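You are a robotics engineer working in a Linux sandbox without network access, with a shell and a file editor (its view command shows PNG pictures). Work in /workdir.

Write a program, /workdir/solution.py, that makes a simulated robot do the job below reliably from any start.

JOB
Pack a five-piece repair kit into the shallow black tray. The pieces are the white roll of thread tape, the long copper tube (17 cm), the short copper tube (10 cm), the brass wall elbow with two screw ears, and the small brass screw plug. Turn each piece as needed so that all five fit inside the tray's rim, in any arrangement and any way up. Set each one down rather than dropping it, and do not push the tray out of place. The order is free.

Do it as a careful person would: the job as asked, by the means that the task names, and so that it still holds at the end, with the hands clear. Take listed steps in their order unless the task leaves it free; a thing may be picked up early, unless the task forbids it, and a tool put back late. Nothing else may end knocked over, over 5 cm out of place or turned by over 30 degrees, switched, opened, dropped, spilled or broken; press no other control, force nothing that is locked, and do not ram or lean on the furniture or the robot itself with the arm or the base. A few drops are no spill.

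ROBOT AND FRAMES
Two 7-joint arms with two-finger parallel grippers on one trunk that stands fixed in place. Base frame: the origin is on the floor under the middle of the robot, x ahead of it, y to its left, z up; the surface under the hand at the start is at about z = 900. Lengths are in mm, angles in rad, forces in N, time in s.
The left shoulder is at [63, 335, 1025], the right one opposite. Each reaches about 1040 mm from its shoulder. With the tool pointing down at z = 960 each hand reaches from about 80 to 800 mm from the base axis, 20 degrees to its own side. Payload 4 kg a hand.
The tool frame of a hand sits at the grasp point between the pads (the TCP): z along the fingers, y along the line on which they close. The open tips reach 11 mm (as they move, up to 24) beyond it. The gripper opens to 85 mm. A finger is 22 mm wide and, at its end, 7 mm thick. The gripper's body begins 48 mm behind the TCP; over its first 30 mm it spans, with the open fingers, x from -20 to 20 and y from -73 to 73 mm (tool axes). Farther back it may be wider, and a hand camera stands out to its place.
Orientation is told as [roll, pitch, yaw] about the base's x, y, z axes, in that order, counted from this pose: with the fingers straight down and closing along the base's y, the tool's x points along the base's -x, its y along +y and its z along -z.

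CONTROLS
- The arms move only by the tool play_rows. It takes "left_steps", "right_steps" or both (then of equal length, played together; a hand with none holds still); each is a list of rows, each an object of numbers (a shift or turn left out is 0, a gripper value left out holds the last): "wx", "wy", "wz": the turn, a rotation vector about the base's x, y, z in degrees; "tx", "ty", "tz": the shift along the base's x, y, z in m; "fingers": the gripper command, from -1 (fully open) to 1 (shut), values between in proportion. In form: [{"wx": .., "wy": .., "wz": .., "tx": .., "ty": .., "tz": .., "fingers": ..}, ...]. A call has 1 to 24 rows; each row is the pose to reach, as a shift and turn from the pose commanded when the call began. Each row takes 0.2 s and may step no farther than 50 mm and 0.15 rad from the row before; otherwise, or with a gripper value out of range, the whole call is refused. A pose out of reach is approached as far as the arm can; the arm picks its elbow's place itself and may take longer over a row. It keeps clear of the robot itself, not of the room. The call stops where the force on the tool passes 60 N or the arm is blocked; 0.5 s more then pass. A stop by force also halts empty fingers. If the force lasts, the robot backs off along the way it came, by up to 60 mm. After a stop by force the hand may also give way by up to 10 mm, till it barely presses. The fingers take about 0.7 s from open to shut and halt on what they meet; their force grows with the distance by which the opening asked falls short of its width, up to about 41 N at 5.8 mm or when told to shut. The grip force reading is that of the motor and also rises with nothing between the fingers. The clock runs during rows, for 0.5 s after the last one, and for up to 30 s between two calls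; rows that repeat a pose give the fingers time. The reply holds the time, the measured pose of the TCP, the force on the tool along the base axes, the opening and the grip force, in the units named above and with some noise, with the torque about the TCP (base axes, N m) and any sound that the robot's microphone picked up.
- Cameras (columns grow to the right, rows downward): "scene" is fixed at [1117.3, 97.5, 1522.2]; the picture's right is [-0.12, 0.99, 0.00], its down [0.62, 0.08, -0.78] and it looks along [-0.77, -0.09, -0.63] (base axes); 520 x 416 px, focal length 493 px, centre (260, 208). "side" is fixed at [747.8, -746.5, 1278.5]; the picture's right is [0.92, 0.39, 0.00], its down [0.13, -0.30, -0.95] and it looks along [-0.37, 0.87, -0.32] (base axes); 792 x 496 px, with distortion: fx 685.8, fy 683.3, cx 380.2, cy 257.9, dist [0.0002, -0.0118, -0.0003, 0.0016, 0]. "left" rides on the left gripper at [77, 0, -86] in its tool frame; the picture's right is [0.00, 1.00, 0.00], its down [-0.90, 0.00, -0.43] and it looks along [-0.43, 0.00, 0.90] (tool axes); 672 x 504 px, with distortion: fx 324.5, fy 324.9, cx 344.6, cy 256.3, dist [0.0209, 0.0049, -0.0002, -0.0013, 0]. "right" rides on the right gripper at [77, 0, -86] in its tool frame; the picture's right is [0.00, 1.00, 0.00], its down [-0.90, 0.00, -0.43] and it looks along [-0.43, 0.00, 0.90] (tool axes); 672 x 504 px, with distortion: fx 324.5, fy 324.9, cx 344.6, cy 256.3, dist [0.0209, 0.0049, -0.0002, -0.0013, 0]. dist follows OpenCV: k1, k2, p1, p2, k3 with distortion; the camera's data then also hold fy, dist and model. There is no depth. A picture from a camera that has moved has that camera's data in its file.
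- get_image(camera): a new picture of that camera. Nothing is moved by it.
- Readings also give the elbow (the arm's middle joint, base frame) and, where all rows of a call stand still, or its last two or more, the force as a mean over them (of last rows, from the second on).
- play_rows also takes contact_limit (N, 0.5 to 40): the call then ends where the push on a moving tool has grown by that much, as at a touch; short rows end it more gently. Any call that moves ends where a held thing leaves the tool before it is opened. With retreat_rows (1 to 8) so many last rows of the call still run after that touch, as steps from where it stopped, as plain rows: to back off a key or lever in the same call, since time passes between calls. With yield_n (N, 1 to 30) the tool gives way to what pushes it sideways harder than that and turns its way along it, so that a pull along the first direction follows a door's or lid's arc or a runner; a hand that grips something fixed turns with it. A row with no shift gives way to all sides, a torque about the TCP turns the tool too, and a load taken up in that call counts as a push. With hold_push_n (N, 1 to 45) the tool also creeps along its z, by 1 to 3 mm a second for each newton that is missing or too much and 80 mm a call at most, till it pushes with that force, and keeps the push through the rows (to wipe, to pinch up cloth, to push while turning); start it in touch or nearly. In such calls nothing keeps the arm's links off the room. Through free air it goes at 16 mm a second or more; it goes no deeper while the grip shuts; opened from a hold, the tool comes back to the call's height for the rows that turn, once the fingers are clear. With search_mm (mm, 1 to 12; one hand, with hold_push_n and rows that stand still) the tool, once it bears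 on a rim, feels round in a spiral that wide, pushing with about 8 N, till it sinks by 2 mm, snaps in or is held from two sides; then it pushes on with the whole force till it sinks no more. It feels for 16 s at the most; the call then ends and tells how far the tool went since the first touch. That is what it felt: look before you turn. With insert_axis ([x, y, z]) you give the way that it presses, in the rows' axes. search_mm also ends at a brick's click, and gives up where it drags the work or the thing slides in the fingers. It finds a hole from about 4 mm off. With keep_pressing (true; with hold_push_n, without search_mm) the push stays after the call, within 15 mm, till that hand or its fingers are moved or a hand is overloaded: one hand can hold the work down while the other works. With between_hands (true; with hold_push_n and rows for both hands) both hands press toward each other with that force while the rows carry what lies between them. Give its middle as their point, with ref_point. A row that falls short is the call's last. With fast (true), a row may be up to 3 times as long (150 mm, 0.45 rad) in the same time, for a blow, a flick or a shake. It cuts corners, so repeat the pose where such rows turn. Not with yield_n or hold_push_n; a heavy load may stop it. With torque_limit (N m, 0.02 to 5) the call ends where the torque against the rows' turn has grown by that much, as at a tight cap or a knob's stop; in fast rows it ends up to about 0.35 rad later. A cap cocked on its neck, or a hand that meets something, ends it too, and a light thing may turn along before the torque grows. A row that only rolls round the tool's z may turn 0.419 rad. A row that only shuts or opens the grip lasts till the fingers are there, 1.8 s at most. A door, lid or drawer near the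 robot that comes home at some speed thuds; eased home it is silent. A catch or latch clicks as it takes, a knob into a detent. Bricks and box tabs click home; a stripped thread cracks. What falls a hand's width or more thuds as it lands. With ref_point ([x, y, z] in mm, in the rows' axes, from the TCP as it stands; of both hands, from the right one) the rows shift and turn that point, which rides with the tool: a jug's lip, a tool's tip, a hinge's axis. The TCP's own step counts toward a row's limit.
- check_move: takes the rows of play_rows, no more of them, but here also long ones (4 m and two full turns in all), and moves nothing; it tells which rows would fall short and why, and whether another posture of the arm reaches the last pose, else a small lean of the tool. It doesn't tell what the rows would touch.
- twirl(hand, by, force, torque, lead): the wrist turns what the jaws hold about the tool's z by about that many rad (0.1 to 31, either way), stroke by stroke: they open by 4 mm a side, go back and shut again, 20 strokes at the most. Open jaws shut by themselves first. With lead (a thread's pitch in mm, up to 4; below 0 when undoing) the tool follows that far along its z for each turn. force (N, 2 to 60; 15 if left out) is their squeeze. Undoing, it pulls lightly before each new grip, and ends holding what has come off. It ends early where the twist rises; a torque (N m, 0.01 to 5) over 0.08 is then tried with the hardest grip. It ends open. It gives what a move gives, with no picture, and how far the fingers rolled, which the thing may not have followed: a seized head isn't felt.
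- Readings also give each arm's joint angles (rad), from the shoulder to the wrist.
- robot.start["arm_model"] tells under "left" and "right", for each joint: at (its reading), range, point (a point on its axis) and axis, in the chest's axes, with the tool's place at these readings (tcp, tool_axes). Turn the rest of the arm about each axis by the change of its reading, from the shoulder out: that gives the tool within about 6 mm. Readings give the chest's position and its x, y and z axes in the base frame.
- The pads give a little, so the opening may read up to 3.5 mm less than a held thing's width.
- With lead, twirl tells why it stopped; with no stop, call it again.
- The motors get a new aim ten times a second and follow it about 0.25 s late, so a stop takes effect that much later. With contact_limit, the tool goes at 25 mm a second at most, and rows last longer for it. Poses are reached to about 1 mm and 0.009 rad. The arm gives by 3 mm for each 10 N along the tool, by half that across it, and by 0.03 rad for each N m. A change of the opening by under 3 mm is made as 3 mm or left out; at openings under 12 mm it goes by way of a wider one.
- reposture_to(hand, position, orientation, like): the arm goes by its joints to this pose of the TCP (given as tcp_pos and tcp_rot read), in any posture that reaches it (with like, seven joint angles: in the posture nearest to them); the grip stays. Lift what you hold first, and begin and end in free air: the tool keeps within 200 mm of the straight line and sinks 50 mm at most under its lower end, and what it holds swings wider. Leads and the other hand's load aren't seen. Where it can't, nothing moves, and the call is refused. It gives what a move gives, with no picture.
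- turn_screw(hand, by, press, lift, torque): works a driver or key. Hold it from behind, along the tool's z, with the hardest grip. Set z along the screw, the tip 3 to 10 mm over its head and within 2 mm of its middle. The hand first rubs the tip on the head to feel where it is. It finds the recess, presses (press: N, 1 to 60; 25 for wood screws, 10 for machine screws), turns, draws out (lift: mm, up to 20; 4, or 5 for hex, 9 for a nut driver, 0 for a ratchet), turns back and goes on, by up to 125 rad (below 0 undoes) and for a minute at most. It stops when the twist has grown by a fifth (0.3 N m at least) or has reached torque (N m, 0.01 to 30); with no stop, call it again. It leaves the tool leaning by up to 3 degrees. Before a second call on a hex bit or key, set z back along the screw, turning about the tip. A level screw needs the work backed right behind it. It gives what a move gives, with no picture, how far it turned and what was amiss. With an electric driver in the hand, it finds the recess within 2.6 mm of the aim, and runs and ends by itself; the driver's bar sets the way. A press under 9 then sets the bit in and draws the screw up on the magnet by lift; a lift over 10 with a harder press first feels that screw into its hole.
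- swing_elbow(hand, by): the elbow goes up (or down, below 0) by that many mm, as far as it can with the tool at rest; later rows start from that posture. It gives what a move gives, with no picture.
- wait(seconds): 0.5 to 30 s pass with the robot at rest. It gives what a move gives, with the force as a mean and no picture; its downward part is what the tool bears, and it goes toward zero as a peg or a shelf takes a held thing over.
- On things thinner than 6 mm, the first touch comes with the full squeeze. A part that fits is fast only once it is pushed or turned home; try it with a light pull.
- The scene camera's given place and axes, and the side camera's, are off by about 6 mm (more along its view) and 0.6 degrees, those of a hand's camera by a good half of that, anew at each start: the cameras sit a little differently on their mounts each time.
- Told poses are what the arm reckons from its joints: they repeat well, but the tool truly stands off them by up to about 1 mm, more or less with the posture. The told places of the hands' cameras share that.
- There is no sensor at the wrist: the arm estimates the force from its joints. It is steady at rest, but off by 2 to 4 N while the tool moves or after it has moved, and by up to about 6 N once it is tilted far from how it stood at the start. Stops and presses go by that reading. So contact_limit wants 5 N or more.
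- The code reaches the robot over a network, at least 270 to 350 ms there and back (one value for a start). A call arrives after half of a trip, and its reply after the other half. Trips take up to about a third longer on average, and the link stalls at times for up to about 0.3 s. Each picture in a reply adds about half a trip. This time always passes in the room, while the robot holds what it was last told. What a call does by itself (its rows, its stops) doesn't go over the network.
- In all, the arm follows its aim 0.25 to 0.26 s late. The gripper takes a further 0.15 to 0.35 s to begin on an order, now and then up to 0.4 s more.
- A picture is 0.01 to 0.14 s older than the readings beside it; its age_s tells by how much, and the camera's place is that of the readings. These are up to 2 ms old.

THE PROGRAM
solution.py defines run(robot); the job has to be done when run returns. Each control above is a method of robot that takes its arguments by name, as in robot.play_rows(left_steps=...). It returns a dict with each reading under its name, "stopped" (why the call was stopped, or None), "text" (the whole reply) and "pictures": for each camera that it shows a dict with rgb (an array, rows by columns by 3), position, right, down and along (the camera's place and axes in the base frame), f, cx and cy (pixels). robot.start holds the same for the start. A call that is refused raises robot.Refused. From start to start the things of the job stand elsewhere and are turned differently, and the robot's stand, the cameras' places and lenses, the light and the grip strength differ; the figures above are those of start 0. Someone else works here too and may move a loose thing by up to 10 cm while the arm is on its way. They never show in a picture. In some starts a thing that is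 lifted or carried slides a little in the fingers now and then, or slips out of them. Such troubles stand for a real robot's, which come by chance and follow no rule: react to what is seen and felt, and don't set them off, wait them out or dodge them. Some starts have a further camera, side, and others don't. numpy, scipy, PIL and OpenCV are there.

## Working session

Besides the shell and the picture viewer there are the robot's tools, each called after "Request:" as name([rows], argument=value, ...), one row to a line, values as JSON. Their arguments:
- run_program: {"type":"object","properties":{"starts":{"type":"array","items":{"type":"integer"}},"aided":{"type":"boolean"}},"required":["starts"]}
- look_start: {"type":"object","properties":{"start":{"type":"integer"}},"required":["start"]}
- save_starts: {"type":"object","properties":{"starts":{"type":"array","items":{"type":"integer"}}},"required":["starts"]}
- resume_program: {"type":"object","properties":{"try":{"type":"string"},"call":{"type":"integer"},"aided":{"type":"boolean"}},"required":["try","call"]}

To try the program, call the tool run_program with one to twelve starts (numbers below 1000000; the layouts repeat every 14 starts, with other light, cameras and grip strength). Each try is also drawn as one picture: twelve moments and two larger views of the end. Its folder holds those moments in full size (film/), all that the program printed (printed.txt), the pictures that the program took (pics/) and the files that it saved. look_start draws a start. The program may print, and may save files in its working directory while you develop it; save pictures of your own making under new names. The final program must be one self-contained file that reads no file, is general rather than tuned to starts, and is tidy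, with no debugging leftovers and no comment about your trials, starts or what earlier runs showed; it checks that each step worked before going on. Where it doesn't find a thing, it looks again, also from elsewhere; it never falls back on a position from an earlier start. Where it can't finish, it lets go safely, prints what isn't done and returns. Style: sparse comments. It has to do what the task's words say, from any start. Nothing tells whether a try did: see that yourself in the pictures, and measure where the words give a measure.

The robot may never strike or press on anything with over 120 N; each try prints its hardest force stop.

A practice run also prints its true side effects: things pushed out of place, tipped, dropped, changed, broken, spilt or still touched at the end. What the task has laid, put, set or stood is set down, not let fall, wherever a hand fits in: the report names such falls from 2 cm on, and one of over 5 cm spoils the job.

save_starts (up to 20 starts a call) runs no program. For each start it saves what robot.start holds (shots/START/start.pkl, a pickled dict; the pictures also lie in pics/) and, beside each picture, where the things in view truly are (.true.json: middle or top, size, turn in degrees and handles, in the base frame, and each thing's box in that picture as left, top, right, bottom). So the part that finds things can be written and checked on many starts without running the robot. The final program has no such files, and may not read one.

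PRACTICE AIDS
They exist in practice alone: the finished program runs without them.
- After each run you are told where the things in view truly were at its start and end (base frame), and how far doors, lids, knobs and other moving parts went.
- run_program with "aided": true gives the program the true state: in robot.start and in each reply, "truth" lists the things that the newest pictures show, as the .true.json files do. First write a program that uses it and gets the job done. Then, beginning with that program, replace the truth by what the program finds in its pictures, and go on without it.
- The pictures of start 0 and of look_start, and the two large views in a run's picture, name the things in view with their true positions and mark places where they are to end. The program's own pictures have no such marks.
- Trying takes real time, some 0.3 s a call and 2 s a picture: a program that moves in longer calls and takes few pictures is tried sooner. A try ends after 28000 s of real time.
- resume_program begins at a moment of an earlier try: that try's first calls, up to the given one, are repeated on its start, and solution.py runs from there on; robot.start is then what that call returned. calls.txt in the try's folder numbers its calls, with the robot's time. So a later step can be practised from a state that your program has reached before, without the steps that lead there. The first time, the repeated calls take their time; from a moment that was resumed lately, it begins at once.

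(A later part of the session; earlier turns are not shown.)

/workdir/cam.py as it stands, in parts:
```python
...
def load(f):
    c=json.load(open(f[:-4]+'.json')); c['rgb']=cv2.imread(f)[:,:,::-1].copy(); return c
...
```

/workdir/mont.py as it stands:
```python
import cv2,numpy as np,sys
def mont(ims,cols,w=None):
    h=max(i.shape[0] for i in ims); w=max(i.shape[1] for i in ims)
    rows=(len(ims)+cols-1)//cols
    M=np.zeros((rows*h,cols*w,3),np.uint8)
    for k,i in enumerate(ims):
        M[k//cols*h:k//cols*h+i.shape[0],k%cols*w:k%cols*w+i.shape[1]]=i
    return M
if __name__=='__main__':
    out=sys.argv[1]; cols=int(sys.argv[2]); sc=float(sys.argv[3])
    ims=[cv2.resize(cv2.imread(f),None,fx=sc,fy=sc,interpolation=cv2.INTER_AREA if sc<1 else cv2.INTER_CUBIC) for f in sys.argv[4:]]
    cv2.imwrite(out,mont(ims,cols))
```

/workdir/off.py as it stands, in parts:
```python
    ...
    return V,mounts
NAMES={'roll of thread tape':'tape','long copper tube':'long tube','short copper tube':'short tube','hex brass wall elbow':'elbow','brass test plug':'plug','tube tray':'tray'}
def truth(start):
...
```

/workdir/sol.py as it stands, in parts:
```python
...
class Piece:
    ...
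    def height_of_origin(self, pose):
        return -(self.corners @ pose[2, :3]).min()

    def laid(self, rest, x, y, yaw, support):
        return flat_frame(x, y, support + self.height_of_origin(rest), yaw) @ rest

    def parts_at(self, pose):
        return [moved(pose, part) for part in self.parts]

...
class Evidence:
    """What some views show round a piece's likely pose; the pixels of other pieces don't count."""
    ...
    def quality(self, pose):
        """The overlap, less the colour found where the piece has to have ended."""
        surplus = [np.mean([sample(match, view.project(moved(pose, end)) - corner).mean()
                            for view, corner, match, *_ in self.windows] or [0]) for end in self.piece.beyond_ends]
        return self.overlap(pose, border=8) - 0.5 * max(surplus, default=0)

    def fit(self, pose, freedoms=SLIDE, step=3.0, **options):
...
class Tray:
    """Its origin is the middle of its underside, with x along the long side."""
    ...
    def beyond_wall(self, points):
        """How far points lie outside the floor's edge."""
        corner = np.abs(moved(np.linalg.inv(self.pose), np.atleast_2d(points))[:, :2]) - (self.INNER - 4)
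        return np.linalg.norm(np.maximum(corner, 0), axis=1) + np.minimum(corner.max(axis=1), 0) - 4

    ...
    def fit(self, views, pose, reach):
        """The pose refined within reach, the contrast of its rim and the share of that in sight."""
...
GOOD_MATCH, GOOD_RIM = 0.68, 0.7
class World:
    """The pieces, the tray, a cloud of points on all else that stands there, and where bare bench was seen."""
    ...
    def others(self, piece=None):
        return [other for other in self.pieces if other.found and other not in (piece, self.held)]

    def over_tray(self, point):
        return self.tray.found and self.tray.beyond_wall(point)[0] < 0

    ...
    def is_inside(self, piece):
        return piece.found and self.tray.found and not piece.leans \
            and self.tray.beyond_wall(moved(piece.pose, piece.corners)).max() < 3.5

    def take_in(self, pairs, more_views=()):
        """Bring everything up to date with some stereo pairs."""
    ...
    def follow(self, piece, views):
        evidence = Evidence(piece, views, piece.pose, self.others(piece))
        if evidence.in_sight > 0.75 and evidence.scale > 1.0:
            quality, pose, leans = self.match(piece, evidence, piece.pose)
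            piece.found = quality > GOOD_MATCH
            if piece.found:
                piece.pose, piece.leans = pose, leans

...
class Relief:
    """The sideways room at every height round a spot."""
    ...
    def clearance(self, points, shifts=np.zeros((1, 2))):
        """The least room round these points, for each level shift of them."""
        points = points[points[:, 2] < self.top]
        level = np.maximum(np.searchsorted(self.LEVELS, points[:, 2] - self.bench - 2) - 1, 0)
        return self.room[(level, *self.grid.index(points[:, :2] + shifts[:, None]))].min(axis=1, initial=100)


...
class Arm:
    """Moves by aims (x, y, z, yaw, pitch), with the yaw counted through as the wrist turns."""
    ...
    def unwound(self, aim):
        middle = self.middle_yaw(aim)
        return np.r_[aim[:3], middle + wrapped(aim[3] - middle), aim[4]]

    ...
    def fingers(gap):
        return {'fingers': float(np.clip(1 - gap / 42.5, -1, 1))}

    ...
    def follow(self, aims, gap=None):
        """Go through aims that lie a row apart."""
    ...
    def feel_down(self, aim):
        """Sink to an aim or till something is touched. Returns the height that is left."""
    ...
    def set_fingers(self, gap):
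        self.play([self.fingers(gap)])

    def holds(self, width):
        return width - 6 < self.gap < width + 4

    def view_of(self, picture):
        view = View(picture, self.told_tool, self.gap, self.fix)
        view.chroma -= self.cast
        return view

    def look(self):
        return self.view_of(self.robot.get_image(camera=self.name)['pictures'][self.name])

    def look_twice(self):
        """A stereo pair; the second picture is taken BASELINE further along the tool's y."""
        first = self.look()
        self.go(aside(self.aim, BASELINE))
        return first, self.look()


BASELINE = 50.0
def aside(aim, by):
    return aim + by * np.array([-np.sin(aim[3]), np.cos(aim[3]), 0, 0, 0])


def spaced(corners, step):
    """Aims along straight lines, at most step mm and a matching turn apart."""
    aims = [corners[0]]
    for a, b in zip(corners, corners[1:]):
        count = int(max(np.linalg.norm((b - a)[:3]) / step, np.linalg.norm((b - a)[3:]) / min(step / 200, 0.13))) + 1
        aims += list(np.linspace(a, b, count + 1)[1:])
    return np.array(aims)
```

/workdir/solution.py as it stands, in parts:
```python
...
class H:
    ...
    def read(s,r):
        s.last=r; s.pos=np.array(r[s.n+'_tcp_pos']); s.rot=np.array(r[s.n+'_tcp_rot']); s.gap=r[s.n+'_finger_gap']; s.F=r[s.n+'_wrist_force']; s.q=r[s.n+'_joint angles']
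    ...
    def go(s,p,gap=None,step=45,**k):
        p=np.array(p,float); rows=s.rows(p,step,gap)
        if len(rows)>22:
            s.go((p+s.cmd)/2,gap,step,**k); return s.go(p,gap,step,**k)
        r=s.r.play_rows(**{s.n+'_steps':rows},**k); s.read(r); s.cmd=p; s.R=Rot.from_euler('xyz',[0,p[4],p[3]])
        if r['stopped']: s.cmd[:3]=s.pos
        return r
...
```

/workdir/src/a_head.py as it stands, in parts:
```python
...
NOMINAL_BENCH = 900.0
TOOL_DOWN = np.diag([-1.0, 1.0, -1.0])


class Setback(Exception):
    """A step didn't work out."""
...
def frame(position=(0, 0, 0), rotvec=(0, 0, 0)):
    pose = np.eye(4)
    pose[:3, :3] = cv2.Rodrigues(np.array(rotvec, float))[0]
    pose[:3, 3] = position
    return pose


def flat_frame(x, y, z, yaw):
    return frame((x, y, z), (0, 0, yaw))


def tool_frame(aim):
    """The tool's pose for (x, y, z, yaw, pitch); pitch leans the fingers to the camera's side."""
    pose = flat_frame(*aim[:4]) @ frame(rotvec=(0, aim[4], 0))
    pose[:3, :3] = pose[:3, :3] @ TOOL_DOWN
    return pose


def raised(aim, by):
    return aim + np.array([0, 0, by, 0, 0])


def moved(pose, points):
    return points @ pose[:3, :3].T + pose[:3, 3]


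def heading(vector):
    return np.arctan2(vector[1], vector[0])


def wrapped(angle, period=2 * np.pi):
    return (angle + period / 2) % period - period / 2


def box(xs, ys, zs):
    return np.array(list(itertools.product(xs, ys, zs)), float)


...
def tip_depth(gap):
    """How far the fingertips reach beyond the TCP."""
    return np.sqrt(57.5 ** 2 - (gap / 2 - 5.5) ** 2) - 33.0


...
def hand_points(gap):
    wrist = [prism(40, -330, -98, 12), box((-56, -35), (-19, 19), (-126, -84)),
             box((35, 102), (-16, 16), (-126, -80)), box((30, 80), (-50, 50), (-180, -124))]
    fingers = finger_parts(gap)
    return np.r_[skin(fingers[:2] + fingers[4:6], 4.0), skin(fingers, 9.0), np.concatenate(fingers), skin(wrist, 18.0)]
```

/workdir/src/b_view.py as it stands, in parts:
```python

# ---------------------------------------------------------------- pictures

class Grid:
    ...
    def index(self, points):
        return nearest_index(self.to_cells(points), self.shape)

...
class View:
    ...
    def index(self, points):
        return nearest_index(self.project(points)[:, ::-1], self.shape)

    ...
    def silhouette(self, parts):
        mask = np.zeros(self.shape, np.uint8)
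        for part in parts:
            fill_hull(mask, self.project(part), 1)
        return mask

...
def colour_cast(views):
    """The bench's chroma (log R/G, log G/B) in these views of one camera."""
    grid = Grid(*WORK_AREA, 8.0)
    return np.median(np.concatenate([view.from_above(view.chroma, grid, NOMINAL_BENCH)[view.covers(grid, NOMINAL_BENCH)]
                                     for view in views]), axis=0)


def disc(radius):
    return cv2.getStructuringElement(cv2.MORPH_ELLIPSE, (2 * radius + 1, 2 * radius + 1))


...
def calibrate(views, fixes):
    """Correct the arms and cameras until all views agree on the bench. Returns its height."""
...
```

View /workdir/pics/m1.png

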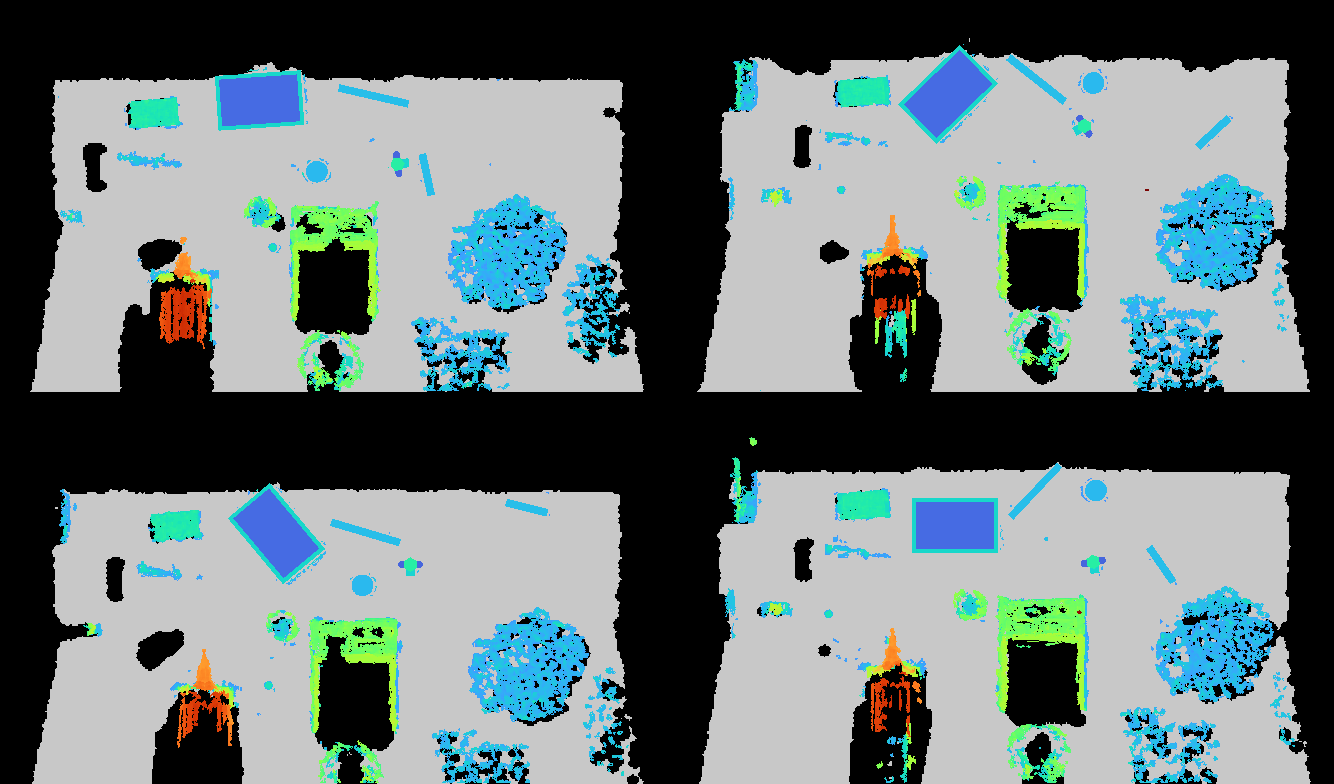

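```bash
cd /workdir; cat > src/f_plan.py <<'EOF'


# ---------------------------------------------------------------- planning

# Each piece's place in the tray, in the order of packing: its middle, and the line on which the fingers close.
SLOTS = {'tape': (-45, 28.5, 0), 'elbow': (60, 31.5, 0), 'plug': (62, -40, 0),
         'short tube': (-41, -29.5, np.pi / 2), 'long tube': (1, -9.5, np.pi / 2)}
PITCHES = (0.0, 0.15, -0.15, 0.3, -0.3, 0.42, 0.54)
RELEASE = 7.0
LEAST_ROOM = 2.0


@dataclass
class Grip:
    """A way to pinch a piece: the point between the pads, the height of the tips and the closing line."""
    middle: np.ndarray
    tips: float
    closing: float
    width: float
    offset: float
    overlap: float

    def aim(self, yaw, pitch):
        z = self.tips + tip_depth(self.width) * np.cos(pitch) + 11 * abs(np.sin(pitch))
        back = (z - self.middle[2]) * np.tan(pitch)
        return np.array([self.middle[0] + back * np.cos(yaw), self.middle[1] + back * np.sin(yaw), z, yaw, pitch])


def grips_on(piece):
    """The pinches in which the piece won't turn, taken as low as it allows."""
    points = moved(piece.pose, piece.points) - (*piece.pose[:2, 3], 0)
    closings = heading(piece.pose[:, 0]) + np.arange(60) * np.pi / 60
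    grips = {}
    for offset, rise in itertools.product(piece.grip_offsets, (2.5, 7.0)):
        found, widths = [], []
        for closing in closings:
            turn = flat_frame(0, 0, 0, closing - np.pi / 2)
            local = points @ turn[:3, :3]
            band = local[np.abs(local[:, 0] - offset) < 12]
            tips = band[:, 2].min() + rise if len(band) else np.inf
            band = band[band[:, 2] > tips - 2]
            widths.append(np.ptp(band[:, 1]) if len(band) else np.inf)
            if widths[-1] > 66:
                continue
            sides = [band[side * band[:, 1] > (side * band[:, 1]).max() - 0.8] for side in (-1, 1)]
            low, high = np.max([s.min(axis=0) for s in sides], axis=0), np.min([s.max(axis=0) for s in sides], axis=0)
            middle = (low + high) / 2
            if (high - low)[[0, 2]].min() > -2 and abs(middle[0] - offset) < 5 and high[2] - tips > 4.5:
                middle[:2] = offset, (band[:, 1].min() + band[:, 1].max()) / 2
                middle = moved(turn, middle) + (*piece.pose[:2, 3], 0)
                found.append((len(widths) - 1, Grip(middle, tips, closing, widths[-1], offset, high[2] - tips)))
        for k, grip in found:
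            if grip.width < min(widths[(k + n) % 60] for n in (-2, -1, 1, 2)) + 0.4:
                grips.setdefault((offset, k), grip)
    return list(grips.values())


@dataclass
class Pick:
    arm: Arm
    grip: Grip
    aim: np.ndarray
    opening: float
    merit: float


def picks_of(piece, arms, world):
    """The best pick for each arm and each way in which the piece can sit in the hand."""
    relief, best = Relief(world, piece.pose[:3, 3], piece), {}
    for grip, arm, flip, pitch in itertools.product(grips_on(piece), arms, (-1, 1), PITCHES):
        aim = arm.unwound(grip.aim(grip.closing + flip * np.pi / 2, pitch))
        slack = min(arm.slack(aim), arm.slack(raised(aim, 70)))
        if slack < 0 or grip.overlap - 11 * abs(np.sin(pitch)) < 4:
            continue
        for spare in (12, 7):
            hand = np.r_[hand_points(round(grip.width + spare)), hand_points(round(grip.width))]
            room = relief.clearance(moved(tool_frame(aim), hand))[0]
            merit = min(room, 10) + 0.5 * spare + 0.03 * min(slack, 40) - 8 * abs(pitch) - 0.02 * abs(grip.offset) \
                - 0.3 * abs(aim[3] - arm.aim[3]) + 0.3 * min(grip.overlap, 10)
            kind = (arm, pitch, grip.offset * flip, round(grip.width / 3))
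            if room >= LEAST_ROOM and (kind not in best or merit > best[kind].merit):
                best[kind] = Pick(arm, grip, aim, grip.width + spare, merit)
            if room >= 10:
                break
    return list(best.values())


class Goal:
    """Where a piece may be set down: round a spot, with the fingers closing along one of some lines."""

    def __init__(self, world, piece, spot, closings, spread, step, in_tray):
        self.piece, self.spot, self.closings, self.in_tray = piece, spot, closings, in_tray
        self.support = world.bench + Tray.FLOOR * in_tray
        self.wanted, self.pull = (4.0, 0.08) if in_tray else (25.0, 0.03)
        self.relief = Relief(world, spot, piece, spread + 200, 1.0 if in_tray else 2.0, ground_only=not in_tray)
        spots = box(*[np.arange(-spread, spread + 1, step)] * 2, [0]) + spot
        beyond = world.tray.beyond_wall(spots)
        self.spots = spots[beyond < 0 if in_tray else beyond > 20, :2]
        self.helper = None

    def best(self, arm, held, pitch, width):
        """The merit and aim of the best way to set the piece down, which has the pose held in the tool's frame."""
        best = (-np.inf, None)
        for closing, flip in itertools.product(self.closings, (-1, 1)):
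            aim = np.array([0, 0, 0, closing + flip * np.pi / 2, pitch])
            body = moved(tool_frame(aim) @ held, self.piece.sparse)
            along = body[:, :2] @ flat_frame(0, 0, 0, closing)[:2, :2]
            middle = flat_frame(0, 0, 0, closing)[:2, :2] @ (along.min(axis=0) + along.max(axis=0)) / 2
            aim[:3] = *-middle, self.support - body[:, 2].min()
            footprint = np.unique(np.round(body[:, :2] - middle), axis=0)
            points = np.r_[np.c_[footprint, np.full(len(footprint), self.support)],
                           moved(tool_frame(aim), hand_points(round(width + RELEASE)))]
            room = self.relief.clearance(points, self.spots)
            merits = np.minimum(room, self.wanted) - self.pull * np.linalg.norm(self.spots - self.spot[:2], axis=1)
            for k in np.argsort(-merits)[:60]:
                there = arm.unwound(aim + (*self.spots[k], 0, 0, 0))
                slack = min(arm.slack(there), arm.slack(raised(there, 50)))
                if room[k] >= (LEAST_ROOM if self.in_tray else 8) and slack > 0 and self.serves(there):
                    best = max(best, (merits[k] + 0.01 * min(slack, 30), there), key=lambda option: option[0])
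                    break
        return best

    def serves(self, aim):
        """Whether the arm that is to take over can reach there."""
        return self.helper is None or np.linalg.norm(aim[:2] - self.helper.shoulder[:2]) < 610


def level_pitch(piece, held, pitch):
    """The pitch at which the held piece lies most nearly at rest."""
    pitches = pitch + np.linspace(-0.4, 0.4, 81)
    heights = [piece.height_of_origin(tool_frame((0, 0, 0, 0, p)) @ held) for p in pitches]
    return float(np.clip(pitches[np.argmin(heights)], -0.4, 0.6))


def route(world, arm, goal, points, step):
    """Aims that lead the points (in the tool's frame) to a goal, low and round what stands high."""
    ceiling, ground = world.ceiling(), world.ground()
    start, options = arm.aim, []
    normal = np.array([start[1] - goal[1], goal[0] - start[0], 0, 0, 0])
    length = np.linalg.norm(normal)
    detours = [start + (goal - start) * share + normal / length * side for share in (0.25, 0.5, 0.75)
               for side in (-180, -120, -60, 60, 120, 180) if world.held and length > 120]
    for via in [(start + goal) / 2] + [via for via in detours if arm.slack(via) > 20]:
        aims = spaced([start, via, goal], step)
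        needed = np.array([aim[2] + (ceiling[world.grid.index(p)] - p[:, 2]).max()
                           for aim in aims for p in [moved(tool_frame(aim), points)]])
        cost = np.linalg.norm(np.diff(aims[:, :2], axis=0), axis=1).sum() \
            + step * (0.1 * np.sum(needed - needed.min()) + 3 * np.sum(~ground[world.grid.index(aims)]))
        if not world.held:
            needed = np.maximum(needed + 15, aims[:, 2])
        needed[[0, -1]] = np.maximum(needed[[0, -1]], (start[2], goal[2]))
        apart = np.abs(np.subtract.outer(*[np.arange(len(aims))] * 2))
        aims[:, 2] = (needed - 0.8 * step * np.maximum(apart - 1, 0)).max(axis=1)
        options.append((cost, aims))
    return min(options, key=lambda option: option[0])[1]


def viewpoints(world, arms, target, distance):
    """Arms and aims for a stereo look at a target, the handiest first."""
    ceiling, options = world.ceiling(), []
    for arm, yaw, pitch in itertools.product(arms, np.arange(16) * np.pi / 8, (0.25, 0.45, 0.7)):
        tool = tool_frame((0, 0, 0, yaw, pitch))
        middle = arm.unwound(np.r_[target - moved(tool, CAMERA + distance * SIGHT), yaw, pitch])
        ends = [aside(middle, side * BASELINE / 2) for side in (-1, 1)]
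        hand = np.concatenate([moved(tool_frame(end), hand_points(85)) for end in ends])
        lift = max((ceiling[world.grid.index(hand)] - hand[:, 2]).max() + 15, 0)
        slack = min(arm.slack(raised(end, lift)) for end in ends)
        if slack > 0:
            cost = lift + 100 * abs(pitch - 0.45) + 15 * abs(middle[3] - arm.aim[3]) - min(slack, 40) \
                + 0.1 * np.linalg.norm(middle[:3] - arm.aim[:3]) + 0.3 * np.linalg.norm(target - arm.shoulder)
            options.append((cost, arm, raised(ends[0], lift)))
    return [option[1:] for option in sorted(options, key=lambda option: option[0])]
EOF
cat > src/g_job.py <<'EOF'


# ---------------------------------------------------------------- the job

# Aims of the left arm; those of the right arm mirror them.
STATIONS = ((540, 330, 1190, 1.57, 0.45), (680, 270, 1200, 3.14, 0.65), (360, 300, 1190, 3.14, 0.45))
MORE_STATIONS = ((560, 120, 1180, 2.6, 0.5), (690, 480, 1180, 3.6, 0.7), (420, 520, 1180, 4.2, 0.45))
PARKED = (300, 520, 1130, 3.14, 0.2)
HOVER = 42.0
MOST_TRIES = 7


class Packer:
    def __init__(self, robot):
        self.robot, self.world = robot, World()
        self.arms = Arm(robot, 'left'), Arm(robot, 'right')
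        self.pieces = sorted(self.world.pieces, key=lambda piece: list(SLOTS).index(piece.name))
        self.mirror = None
        self.carrier = self.held_pose = self.held_width = None

    def pack(self):
        self.first_survey()
        for _ in range(MOST_TRIES * len(self.pieces)):
            piece = self.next_piece()
            if piece is None:
                break
            piece.tries += 1
            try:
                self.transfer(piece)
            except (Setback, self.robot.Refused) as setback:
                print(f'{piece.name}: {setback}')
                self.free_hand()
        for arm in self.arms:
            self.attempt(self.park, arm)
        missing = [piece.name for piece in self.pieces if not self.world.is_inside(piece)]
        print(f"Not done: {', '.join(missing)} not seen lying in the tray." if missing else 'All five pieces are in the tray.')

    def attempt(self, step, *arguments):
        try:
            return step(*arguments)
        except (Setback, self.robot.Refused) as setback:
            print(setback)

    def next_piece(self):
        """The long tube comes last, since it leaves the fingers no room for the short one."""
        left = [piece for piece in self.pieces
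                if piece.tries < MOST_TRIES and not (piece.set_down and self.world.is_inside(piece))]
        if any(piece.name == 'short tube' for piece in left):
            left = [piece for piece in left if piece.name != 'long tube' or self.world.over_tray(self.place_of(piece))]
        return min(left, key=lambda piece: piece.tries // 3, default=None)

    @staticmethod
    def place_of(piece):
        return np.zeros(3) if piece.pose is None else piece.pose[:3, 3]

    # Moving about

    def travel(self, arm, goal, gap=None):
        """Rise as needed, then go over to the goal; the hand may end higher than that."""
        piece = self.world.held
        points = np.concatenate([hand_points(round(g)) for g in (arm.gap, gap or arm.gap)])[::2]
        if piece:
            points = np.r_[points, moved(self.held_pose, piece.sparse)]
        aims = route(self.world, arm, goal, points, 16.0 if piece else 32.0)
        if aims[0, 2] > arm.aim[2] + 2:
            arm.go(aims[0], step=15.0)
        arm.follow(aims[1:], gap)

    def mirrored(self, arm, aim):
        return np.array(aim) * (1, arm.side, 1, arm.side, 1)

    def park(self, arm):
        goal = self.mirrored(arm, PARKED)
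        if np.linalg.norm(arm.aim[:2] - goal[:2]) > 30:
            self.travel(arm, goal, 85)

    def make_way_for(self, arm):
        self.park(self.arms[arm is self.arms[0]])

    # Looking

    def sweep(self, stations):
        return [pair for station in stations for arm in self.arms for pair in self.attempt(self.visit, arm, station) or ()]

    def visit(self, arm, station):
        other = self.arms[arm is self.arms[0]]
        if abs(other.aim[1] - station[1] * arm.side) < 320:
            self.park(other)
        self.travel(arm, aside(self.mirrored(arm, station), -BASELINE / 2), 85)
        return [arm.look_twice()]

    def first_survey(self):
        at_start = [arm.view_of(self.robot.start['pictures'][arm.name]) for arm in self.arms]
        pairs = self.sweep(STATIONS)
        views = at_start + [view for pair in pairs for view in pair]
        self.world.bench = calibrate(views, [arm.fix for arm in self.arms])
        for arm in self.arms:
            own = [view for view in views if view.fix is arm.fix]
            arm.cast = colour_cast(own)
            for view in own:
                view.chroma -= arm.cast
        self.world.take_in(pairs, at_start)

    def look_at(self, target, distance, variant=0):
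        options = viewpoints(self.world, self.arms, np.r_[target[:2], self.world.bench + 10], distance)
        if not options:
            return
        arm, aim = options[3 * variant % len(options)]
        self.make_way_for(arm)
        self.travel(arm, aim, 85)
        self.world.take_in([arm.look_twice()])

    def locate(self, thing, name, distance, variant=0):
        """Look closely at a piece or the tray; if it isn't there, look round it and then everywhere."""
        def round_about():
            if thing.pose is not None:
                self.look_at(thing.pose[:3, 3], 310, variant + 1)

        searches = [round_about, lambda: self.world.take_in(self.sweep(STATIONS)),
                    lambda: self.world.take_in(self.sweep(MORE_STATIONS))]
        for _ in range(6):
            if thing.pose is not None and (thing.found or len(searches) == 3):
                expected = thing.pose[:3, 3].copy()
                self.look_at(expected, distance, variant)
                if thing.found and np.linalg.norm(thing.pose[:3, 3] - expected) < 40:
                    return
            if not thing.found:
                if not searches:
                    break
                searches.pop(0)()
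        raise Setback(f'the {name} was not found')

    # Choosing

    def slot_of(self, piece):
        """A piece's place in the tray. The layout is mirrored so that the tubes come near the left arm."""
        tray = self.world.tray.pose
        if self.mirror is None:
            self.mirror = np.where(moved(np.linalg.inv(tray), self.arms[0].shoulder)[:2] > 0, -1, 1)
        u, v, closing = SLOTS[piece.name]
        return moved(tray, np.r_[self.mirror * (u, v), 0]), heading(tray[:, 0]) + closing

    def slot_goal(self, piece):
        spot, closing = self.slot_of(piece)
        return Goal(self.world, piece, spot, [closing], 9, 1.0, True)

    def tray_goal(self, piece):
        spot, closing = self.slot_of(piece)
        return Goal(self.world, piece, spot, closing + np.arange(12) * np.pi / 12, 160, 4.0, True)

    def bench_goal(self, piece, helper=None):
        goal = Goal(self.world, piece, self.world.tray.pose[:3, 3], np.arange(4) * np.pi / 4, 300, 15.0, False)
        goal.helper = helper
        return goal

    def strays(self, piece):
        """The other pieces in the tray that lie away from their places."""
        return [other for other in self.world.others(piece) if self.world.over_tray(other.pose[:3, 3])
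                and (other.leans or np.linalg.norm((other.pose[:3, 3] - self.slot_of(other)[0])[:2]) > 5.5)]

    def choose(self, piece, picks, goal):
        best = (-np.inf, None, None)
        for pick in sorted(picks, key=lambda pick: -pick.merit):
            if pick.merit + 3 * goal.wanted < best[0] or (best[1] and len(goal.spots) > 400):
                break
            held = np.linalg.inv(tool_frame(pick.aim)) @ piece.pose
            merit, aim = goal.best(pick.arm, held, level_pitch(piece, held, pick.aim[4]), pick.grip.width)
            best = max(best, (pick.merit + 3 * merit, pick, aim), key=lambda option: option[0])
        return best[1:]

    def plan(self, piece):
        """The pick, the kind of goal and the aim there: into the tray if possible, else to a better spot."""
        world = self.world
        picks = picks_of(piece, self.arms, world)
        host = min(self.arms, key=lambda arm: np.linalg.norm(arm.shoulder - world.tray.pose[:3, 3]))
        in_tray = world.over_tray(piece.pose[:3, 3])
        goals = [self.slot_goal]
        if not in_tray and not any(pick.arm is host and abs(pick.aim[4]) < 0.2 for pick in picks):
            goals.append(functools.partial(self.bench_goal, helper=host))
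        strays = [other for other in self.strays(piece) if other.set_down and other.tries < 3]
        if not strays:
            goals += [self.tray_goal, self.bench_goal][:1 + in_tray]
        for make_goal in goals:
            pick, aim = self.choose(piece, picks, make_goal(piece))
            if pick:
                return pick, make_goal, aim
        piece.set_down = world.is_inside(piece)
        for other in strays:
            other.set_down = False
            piece.tries += 1
        raise Setback('there is no room to set it down' if picks else 'there is no room to take it')

    # Handling

    def transfer(self, piece):
        if not self.world.tray.found:
            self.locate(self.world.tray, 'tray', 230)
        self.locate(piece, piece.name, 190, piece.tries - 1)
        pick, make_goal, aim = self.plan(piece)
        self.take(piece, pick)
        self.put(piece, make_goal, aim)
        if piece.set_down:
            self.locate(self.world.tray, 'tray', 230)

    def take(self, piece, pick):
        world, arm = self.world, pick.arm
        self.make_way_for(arm)
        self.travel(arm, raised(pick.aim, HOVER), pick.opening)
        self.confirm(piece, arm, 6)
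        grip = min(grips_on(piece) or [pick.grip], key=lambda grip: np.linalg.norm(grip.middle - pick.grip.middle)
                   + 50 * abs(wrapped(grip.closing - pick.grip.closing, np.pi)))
        aim = grip.aim(pick.aim[3] + wrapped(grip.closing - pick.grip.closing, np.pi), pick.aim[4])
        arm.go(np.r_[aim[:2], arm.aim[2], aim[3:]])
        if arm.feel_down(aim) > 2.5:
            raise Setback('the fingers met something on the way down')
        self.confirm(piece, arm, 5)
        arm.set_fingers(0)
        if not arm.holds(grip.width):
            gap = arm.gap
            arm.set_fingers(max(pick.opening, gap + RELEASE))
            raise Setback(f'the fingers closed to {gap:.0f} mm')
        world.held, piece.set_down = piece, False
        self.carrier, self.held_width = arm, grip.width
        self.held_pose = np.linalg.inv(tool_frame(arm.aim)) @ piece.pose
        self.held_pose[1, 3] = (np.linalg.inv(tool_frame(aim)) @ piece.pose)[1, 3]

    def confirm(self, piece, arm, tolerance):
        """Check from where the hand stands that the piece still lies there, and refine its pose."""
        evidence = Evidence(piece, [arm.look()], piece.pose, self.world.others(piece))
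        if evidence.in_sight < 0.25:
            return
        pose = evidence.fit(piece.pose, step=2.0)
        if evidence.quality(pose) < GOOD_MATCH - 0.1 or np.linalg.norm((pose - piece.pose)[:3, 3]) > tolerance:
            piece.found = False
            raise Setback('it is no longer where it was seen')
        if evidence.in_sight > 0.6:
            piece.pose = pose

    def check_grip(self):
        if not self.carrier.holds(self.held_width):
            raise Setback('it has left the fingers')

    def look_in_hand(self):
        """Follow how the piece sits in the fingers. Returns the view with the piece masked."""
        piece, view = self.world.held, self.carrier.look()
        expected = view.tool @ self.held_pose
        evidence = Evidence(piece, [view], expected, self.world.others(piece))
        pose = evidence.fit(expected, (0, 2, 4), axes=view.tool[:3, :3], rounds=3)
        if evidence.quality(pose) > max(evidence.quality(expected) + 0.03, 0.5):
            self.held_pose = np.linalg.inv(view.tool) @ pose
        view.clear &= cv2.dilate(view.silhouette(piece.parts_at(view.tool @ self.held_pose)), disc(6)) == 0
        return view

    def put(self, piece, make_goal, aim):
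        world, arm = self.world, self.carrier
        for _ in range(5):
            self.travel(arm, raised(aim, HOVER - 10))
            self.check_grip()
            self.check_tray(self.look_in_hand())
            goal, before = make_goal(piece), aim
            aim = goal.best(arm, self.held_pose, level_pitch(piece, self.held_pose, arm.aim[4]), self.held_width)[1]
            if aim is None:
                raise Setback('there is no room to set it down')
            if np.linalg.norm((aim - before) * (1, 1, 0, 60, 60)) > 12:
                continue
            arm.go(np.r_[aim[:2], max(arm.aim[2], aim[2] + 25), aim[3:]])
            left = arm.feel_down(raised(aim, -8)) - 8
            self.check_grip()
            if left < 10:
                return self.let_go(goal.in_tray)
        raise Setback('it does not come down')

    def check_tray(self, view):
        """Refine the tray's pose from a view over it; the tray may have been moved meanwhile."""
        tray = self.world.tray
        pose, contrast, in_sight = tray.fit([view], tray.pose, 4)
        if in_sight > 0.25 and self.world.over_tray(view.tool[:3, 3]):
            if contrast < 0.5 * GOOD_RIM:
                tray.found = False
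                raise Setback('the tray is no longer where it was seen')
            if in_sight > 0.45:
                tray.pose = pose

    def let_go(self, in_tray):
        piece, arm = self.world.held, self.carrier
        piece.pose, piece.leans, piece.set_down = tool_frame(arm.aim) @ self.held_pose, False, in_tray
        self.world.held = None
        arm.set_fingers(self.held_width + RELEASE)
        arm.go(raised(arm.aim, HOVER), step=12.0)

    def free_hand(self):
        """After a setback: note where a lost piece may lie, or set a held one down on the bench."""
        piece, arm = self.world.held, self.carrier
        if piece and arm.holds(self.held_width):
            self.attempt(self.put_aside, piece)
        if self.world.held and arm.holds(self.held_width):
            self.attempt(self.put_straight_down)
        if self.world.held:
            piece.pose = piece.laid(piece.rests[0], *arm.aim[:2], arm.aim[3], self.world.bench)
            piece.found, self.world.held = False, None

    def put_aside(self, piece):
        aim = self.bench_goal(piece).best(self.carrier, self.held_pose, self.carrier.aim[4], self.held_width)[1]
        if aim is not None:
            self.put(piece, self.bench_goal, aim)

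    def put_straight_down(self):
        aim = self.carrier.aim
        self.carrier.feel_down(np.r_[aim[:2], self.world.bench + 10, aim[3:]])
        self.let_go(False)


def run(robot):
    Packer(robot).pack()
EOF
python3 - <<'EOF'
s=open('/workdir/src/a_head.py').read()
s=s.replace("TOOL_DOWN = np.diag([-1.0, 1.0, -1.0])\n","TOOL_DOWN = np.diag([-1.0, 1.0, -1.0])\nCAMERA, SIGHT = np.array([77.0, 0.0, -86.0]), np.array([-0.43, 0.0, 0.9])\n")
open('/workdir/src/a_head.py','w').write(s)
EOF
cat > debug.py <<'EOF'


# ================= debug harness (not part of the final program)
import time as _time
np.set_printoptions(suppress=True, precision=1, linewidth=170)
_NAMES={'roll of thread tape':'tape','long copper tube':'long tube','short copper tube':'short tube','hex brass wall elbow':'elbow','brass test plug':'plug','tube tray':'tray'}
_T={}; _N=[0,0.0]
def _log(*a): print(f'[{_N[0]} t{_N[1]:.0f}]',*a)
def _wrap(cls,name,after=None,before=None):
    f=getattr(cls,name)
    def g(self,*a,**k):
        if before: before(self,*a,**k)
        r=f(self,*a,**k)
        if after: after(self,r,*a,**k)
        return r
    setattr(cls,name,g)
def _err(name,pose):
    if name not in _T or pose is None: return ''
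    t=_T[name]; c=pose[:3,3]+(pose[:3,:3]@(0,2.6,1.7) if name=='elbow' else pose[:3,2]*1.6 if name=='plug' else (0,0,11) if name=='tray' else 0)
    return f" err{c-t['centre']} tilt{t.get('tilt')}"
class _Robot:
    def __init__(s,r): s.r=r; s.start=r.start; s.Refused=r.Refused; s.note(r.start)
    def note(s,r):
        _N[1]=r.get('time',_N[1])
        if r.get('truth'):
            tr=r['truth']; tr=tr['things'] if isinstance(tr,dict) else tr
            for t in tr:
                if t['name'] in _NAMES and 'centre' in t: _T[_NAMES[t['name']]]=t
        snd=[l for l in r.get('text','').split('\n') if 'sound' in l or 'heard' in l]
        if snd: _log('SOUND',snd)
        return r
    def play_rows(s,**k): _N[0]+=1; return s.note(s.r.play_rows(**k))
    def get_image(s,**k): _N[0]+=1; return s.note(s.r.get_image(**k))
def _a(x): return None if x is None else f'{x[:3]} y{x[3]:.2f} p{x[4]:.2f}'
_wrap(Packer,'transfer',before=lambda s,p:_log('==',p.name,'try',p.tries))
_wrap(Packer,'plan',lambda s,r,p:_log('plan',r[0].arm.name,_a(r[0].aim),f'w{r[0].grip.width:.1f} open{r[0].opening:.0f} off{r[0].grip.offset} m{r[0].merit:.1f}','->',getattr(r[1],'__name__','relay'),_a(r[2]),_err(p.name,p.pose)))
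_wrap(Packer,'confirm',lambda s,r,p,a,t:_log('confirm',_Q[0],_err(p.name,p.pose)))
_wrap(Packer,'take',lambda s,r,p,k:_log('took gap',k.arm.gap,'held',s.held_pose[:3,3]))
_wrap(Packer,'look_in_hand',lambda s,r:_log('in hand',_Q[0],s.held_pose[:3,3],'gap',s.carrier.gap,_err(s.world.held.name,r.tool@s.held_pose)))
_wrap(Arm,'feel_down',lambda s,r,a:_log(f'felt left {r:.1f}',_a(s.aim),s.reading['stopped'] and 'touch',s.read('wrist_force')))
_wrap(Arm,'play',lambda s,r,*a,**k:r and not k and _log('STOP',r,_a(s.aim)))
_Q=['']; _M={}
def _q(s,r,p): _Q[0]=f'q{r:.2f} vis{s.in_sight:.2f}'
_wrap(Evidence,'quality',_q)
def _m(s,r,p,e,n): _M[p.name]=max(_M.get(p.name,0),r[0])
_wrap(World,'match',_m)
def _tf(s,r,v,p,reach):
    if len(v)==1: _log(f'tray c{r[1]:.2f} vis{r[2]:.2f}',(r[0]-p)[:2,3],_err('tray',r[0]))
    else: _M['tray']=max(_M.get('tray',0),r[1])
_wrap(Tray,'fit',_tf)
def _ti(s,r,*a):
    inv=np.linalg.inv(s.tray.pose) if s.tray.pose is not None else np.eye(4)
    _log('seen',f"tray c{_M.get('tray',0):.2f}{'' if s.tray.found else ' LOST'};",'; '.join(p.name+f' q{_M.get(p.name,0):.2f}'+(' LOST' if not p.found else (' LEANS' if p.leans else '')+(' fallen' if p.pose[2,2]<.99 else '')+(f' uv{(inv@p.pose)[:2,3]}' if s.over_tray(p.pose[:3,3]) else f' {p.pose[:3,3].round()}')) for p in s.pieces if p.name in _M or not p.found)); _M.clear()
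_wrap(World,'take_in',_ti)
def run(robot):
    t=_time.time(); Packer(_Robot(robot)).pack(); print('real',round(_time.time()-t),'cpu',round(_time.process_time()))
EOF
cat > build.sh <<'EOF'
#!/bin/bash
cd /workdir; cat src/*.py > solution.py; [ "$1" = final ] || cat debug.py >> solution.py; python3 -c "import solution"
EOF
chmod +x build.sh; ./build.sh
cat > t11.py <<'EOF'
from off import *
class R:
    Refused=RuntimeError
for run in sorted(glob.glob('runs/006*')):
    st=int(run.split('start')[1]); r=R(); r.start=pickle.load(open(f'shots/{st}/start.pkl','rb'))
    V,m,b=pickle.load(open(run+'/V.pkl','rb')); P=S.Packer(r); w=P.world; w.bench=b; pairs=[]
    for h in m:
        W=[v for v in V if h in v.name]; pairs+=[W[1:3],W[3:5],W[5:7]]
    w.take_in(pairs,V[:2]); print(run,P.arms[0].aim,P.arms[1].aim)
    for p in P.pieces:
        t=time.time()
        try: pick,g,aim=P.plan(p)
        except S.Setback as e: print(p.name,e); continue
        vp=S.viewpoints(w,P.arms,p.pose[:3,3],190)
        print(p.name,len(S.grips_on(p)),pick.arm.name,pick.aim,round(pick.grip.width,1),pick.grip.offset,round(pick.merit,1),getattr(g,'__name__','relay'),aim,vp[0][0].name,vp[0][1],round(time.time()-t,1))
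        p.pose=S.tool_frame(aim)@np.linalg.inv(S.tool_frame(pick.aim))@p.pose; print('    uv',(np.linalg.inv(w.tray.pose)@p.pose)[:3,3])
EOF
python3 t11.py
```

```text
runs/006_start0 [ 364.8   94.1 1142.8    0.     0. ] [ 389.4 -244.7 1131.3    0.     0. ]
tape there is no room to take it
elbow 5 left [552.29 156.27 932.55   1.7    0.15] 27.7 0 18.5 slot_goal [ 437.12 -235.77  936.55    3.21    0.15] left [593.22 161.   992.87   0.79   0.45] 0.4
    uv [-60. -34.  18.]
plug there is no room to take it
short tube there is no room to take it
long tube 3 left [388.93  95.33 927.23   1.35   0.  ] 15.9 0 19.4 slot_goal [ 390.55 -179.79  931.23    1.64    0.  ] left [428.69  84.78 986.87   0.39   0.45] 0.2
    uv [-1.   9.5 12. ]
runs/006_start13 [ 358.2  113.  1170.1   -0.     0. ] [ 336.9 -166.4 1214.8   -0.    -0. ]
tape 60 left [358.06 222.12 923.98   1.78   0.  ] 49.8 0 16.3 slot_goal [ 333.33 -113.71  927.98    0.77    0.  ] left [398.89 227.59 986.43   0.79   0.45] 0.8
    uv [45.72 27.8  11.5 ]
elbow 5 right [463.88 195.71 933.64  -1.04   0.42] 27.7 0 12.9 slot_goal [ 404.23 -191.22  937.64   -2.37    0.42] left [503.36 203.49 992.93   0.79   0.45] 0.2
    uv [-59.28  28.3   18.  ]
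plug 60 right [ 614.65 -383.46  927.21   -0.94    0.  ] 18.9 0 19.9 slot_goal [ 457.02 -143.71  931.21   -2.37    0.  ] right [ 589.65 -416.2   990.33   -1.57    0.45] 0.5
    uv [-62.  -40.   15.4]
short tube 3 left [459.94 528.03 927.29   2.32   0.  ] 15.9 25 18.6 slot_goal [360.34 -61.19 931.29   2.34   0.  ] left [501.83 542.34 986.93   1.57   0.45] 0.2
    uv [ 39.57 -28.11  12.  ]
long tube 3 right [365.04 105.48 927.29  -2.24   0.  ] 15.9 25 18.7 slot_goal [ 410.02 -141.19  931.29   -3.94    0.  ] left [389.34  75.31 986.93   0.39   0.45] 1.0
    uv [-2.43 -8.11 12.  ]
runs/006_start6 [ 418.5  190.2 1148.6    0.     0. ] [ 437.2 -142.7 1087.4   -0.     0. ]
tape 60 left [622.98  68.65 924.67   1.61   0.  ] 49.9 0 16.6 slot_goal [ 478.23 -184.73  928.67    2.27    0.  ] left [633.55 108.46 987.15   1.96   0.45] 0.6
    uv [-45.5  -22.87  11.5 ]
elbow 5 right [576.85 177.73 928.11  -2.04   0.3 ] 42.6 0 16.6 slot_goal [ 552.28 -121.56  932.11   -4.02    0.3 ] left [611.09 204.6  993.65   1.18   0.45] 0.5
    uv [ 55.88 -26.86  18.  ]
plug 60 right [ 853.21 -165.35  930.12   -2.43    0.54] 18.9 0 11.4 slot_goal [528.43 -77.24 934.12  -0.87   0.54] right [ 811.69 -132.09  980.51   -3.14    0.7 ] 0.3
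    uv [62.  40.  15.4]
short tube 3 left [430.26 438.6  928.02   1.32   0.  ] 15.9 -25 18.9 slot_goal [ 469.2  -125.61  932.02    3.84    0.  ] left [461.33 495.59 987.65   1.57   0.45] 0.2
    uv [-39.47  28.22  12.  ]
long tube there is no room to set it down
runs/006_start7 [ 331.2  178.8 1194.2    0.     0. ] [ 341.  -158.9 1176.5    0.     0. ]
tape 60 left [395.08 228.24 923.66   1.47   0.  ] 50.0 0 11.8 slot_goal [508.37 -65.18 927.66   3.14   0.  ] left [435.91 233.72 986.14   0.79   0.45] 0.7
    uv [ 45.  -28.5  11.5]
elbow 5 left [573.2  220.8  924.85   1.28   0.  ] 42.6 0 19.8 slot_goal [ 505.23 -162.91  928.85    3.14    0.  ] left [604.95 242.66 992.64   1.18   0.45] 0.3
    uv [-56.78 -25.36  18.  ]
plug 60 right [ 691.32 -413.2   926.92   -0.82    0.  ] 19.0 0 19.5 slot_goal [ 439.86 -172.17  930.92   -3.14    0.  ] right [ 655.7  -433.88  990.04   -1.96    0.45] 0.4
    uv [-62.   40.   15.4]
short tube 3 left [573.55 384.81 927.01   3.75   0.  ] 15.9 0 18.7 slot_goal [450.44 -69.17 931.01   4.71   0.  ] left [609.14 405.55 986.64   1.18   0.45] 0.2
    uv [41.  29.5 12. ]
long tube 3 right [378.75  99.31 927.01  -0.76   0.  ] 15.9 25 19.1 slot_goal [ 469.3  -133.17  931.01   -4.71    0.  ] left [436.69  71.53 986.64   0.39   0.45] 1.6
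    uv [ 2.  10.5 12. ]/workdir/sol.py:770: RuntimeWarning: overflow encountered in multiply
  self.room = np.array([cv2.distanceTransform((heights <= level).view(np.uint8), cv2.DIST_L2, 5) * cell
```

```bash
cd /workdir; cat > t12.py <<'EOF'
from off import *
class R:
    Refused=RuntimeError
for st in (0,7):
    run=f'runs/006_start{st}'; r=R(); r.start=pickle.load(open(f'shots/{st}/start.pkl','rb'))
    V,m,b=pickle.load(open(run+'/V.pkl','rb')); P=S.Packer(r); w=P.world; w.bench=b; pairs=[]
    for h in m:
        W=[v for v in V if h in v.name]; pairs+=[W[1:3],W[3:5],W[5:7]]
    w.take_in(pairs,V[:2])
    for p in P.pieces:
        G=S.grips_on(p); d=np.linalg.norm(w.cloud[:,None,:2]-S.moved(p.pose,p.sparse[::9])[None,:,:2],axis=2).min(1); k=d<20
        print(p.name,len(G),'cloud near',k.sum(),np.percentile(w.cloud[k,2]-b,[10,50,90]) if k.any() else '',np.percentile(d[k],[0,50]) if k.any() else '')
        if p.name=='elbow':
            for g in G: print('   ',round(np.degrees(g.closing-S.heading(p.pose[:,0]))),round(g.width,1),round(g.tips-b,1),round(g.overlap,1),g.middle-p.pose[:3,3])
EOF
python3 t12.py
```

```text
tape 60 cloud near 91 [11.44 13.48 17.76] [5.21 7.42]
elbow 5 cloud near 2 [23.08 23.13 23.18] [7.37 7.85]
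    63 42.6 2.5 13.4 [ 1.35  3.81 -2.72]
    66 42.3 2.5 13.4 [ 1.21  4.08 -2.72]
    114 42.3 2.5 13.6 [-2.22  3.63 -2.61]
    117 42.6 2.5 13.6 [-2.29  3.33 -2.61]
    0 27.7 7.0 24.5 [ 0.    0.   13.33]
plug 60 cloud near 13 [12.26 14.26 15.1 ] [5.44 7.56]
short tube 3 cloud near 6 [ 9.46 10.01 10.98] [7.51 8.84]
long tube 3 cloud near 0  
tape 60 cloud near 80 [ 8.51  9.61 11.11] [5.7  8.39]
elbow 5 cloud near 12 [ 9.68 11.66 13.32] [6.46 8.7 ]
    63 42.6 2.5 13.4 [ 3.87 -1.18 -2.72]
    66 42.3 2.5 13.4 [ 4.13 -1.02 -2.72]
    114 42.3 2.5 13.6 [ 3.52  2.39 -2.61]
    117 42.6 2.5 13.6 [ 3.23  2.44 -2.61]
    0 27.7 7.0 24.5 [ 0.    0.   13.33]
plug 60 cloud near 0  
short tube 3 cloud near 8 [ 8.97 10.22 10.85] [5.79 7.21]
long tube 3 cloud near 10 [11.78 12.17 13.76] [ 8.47 10.69]
```

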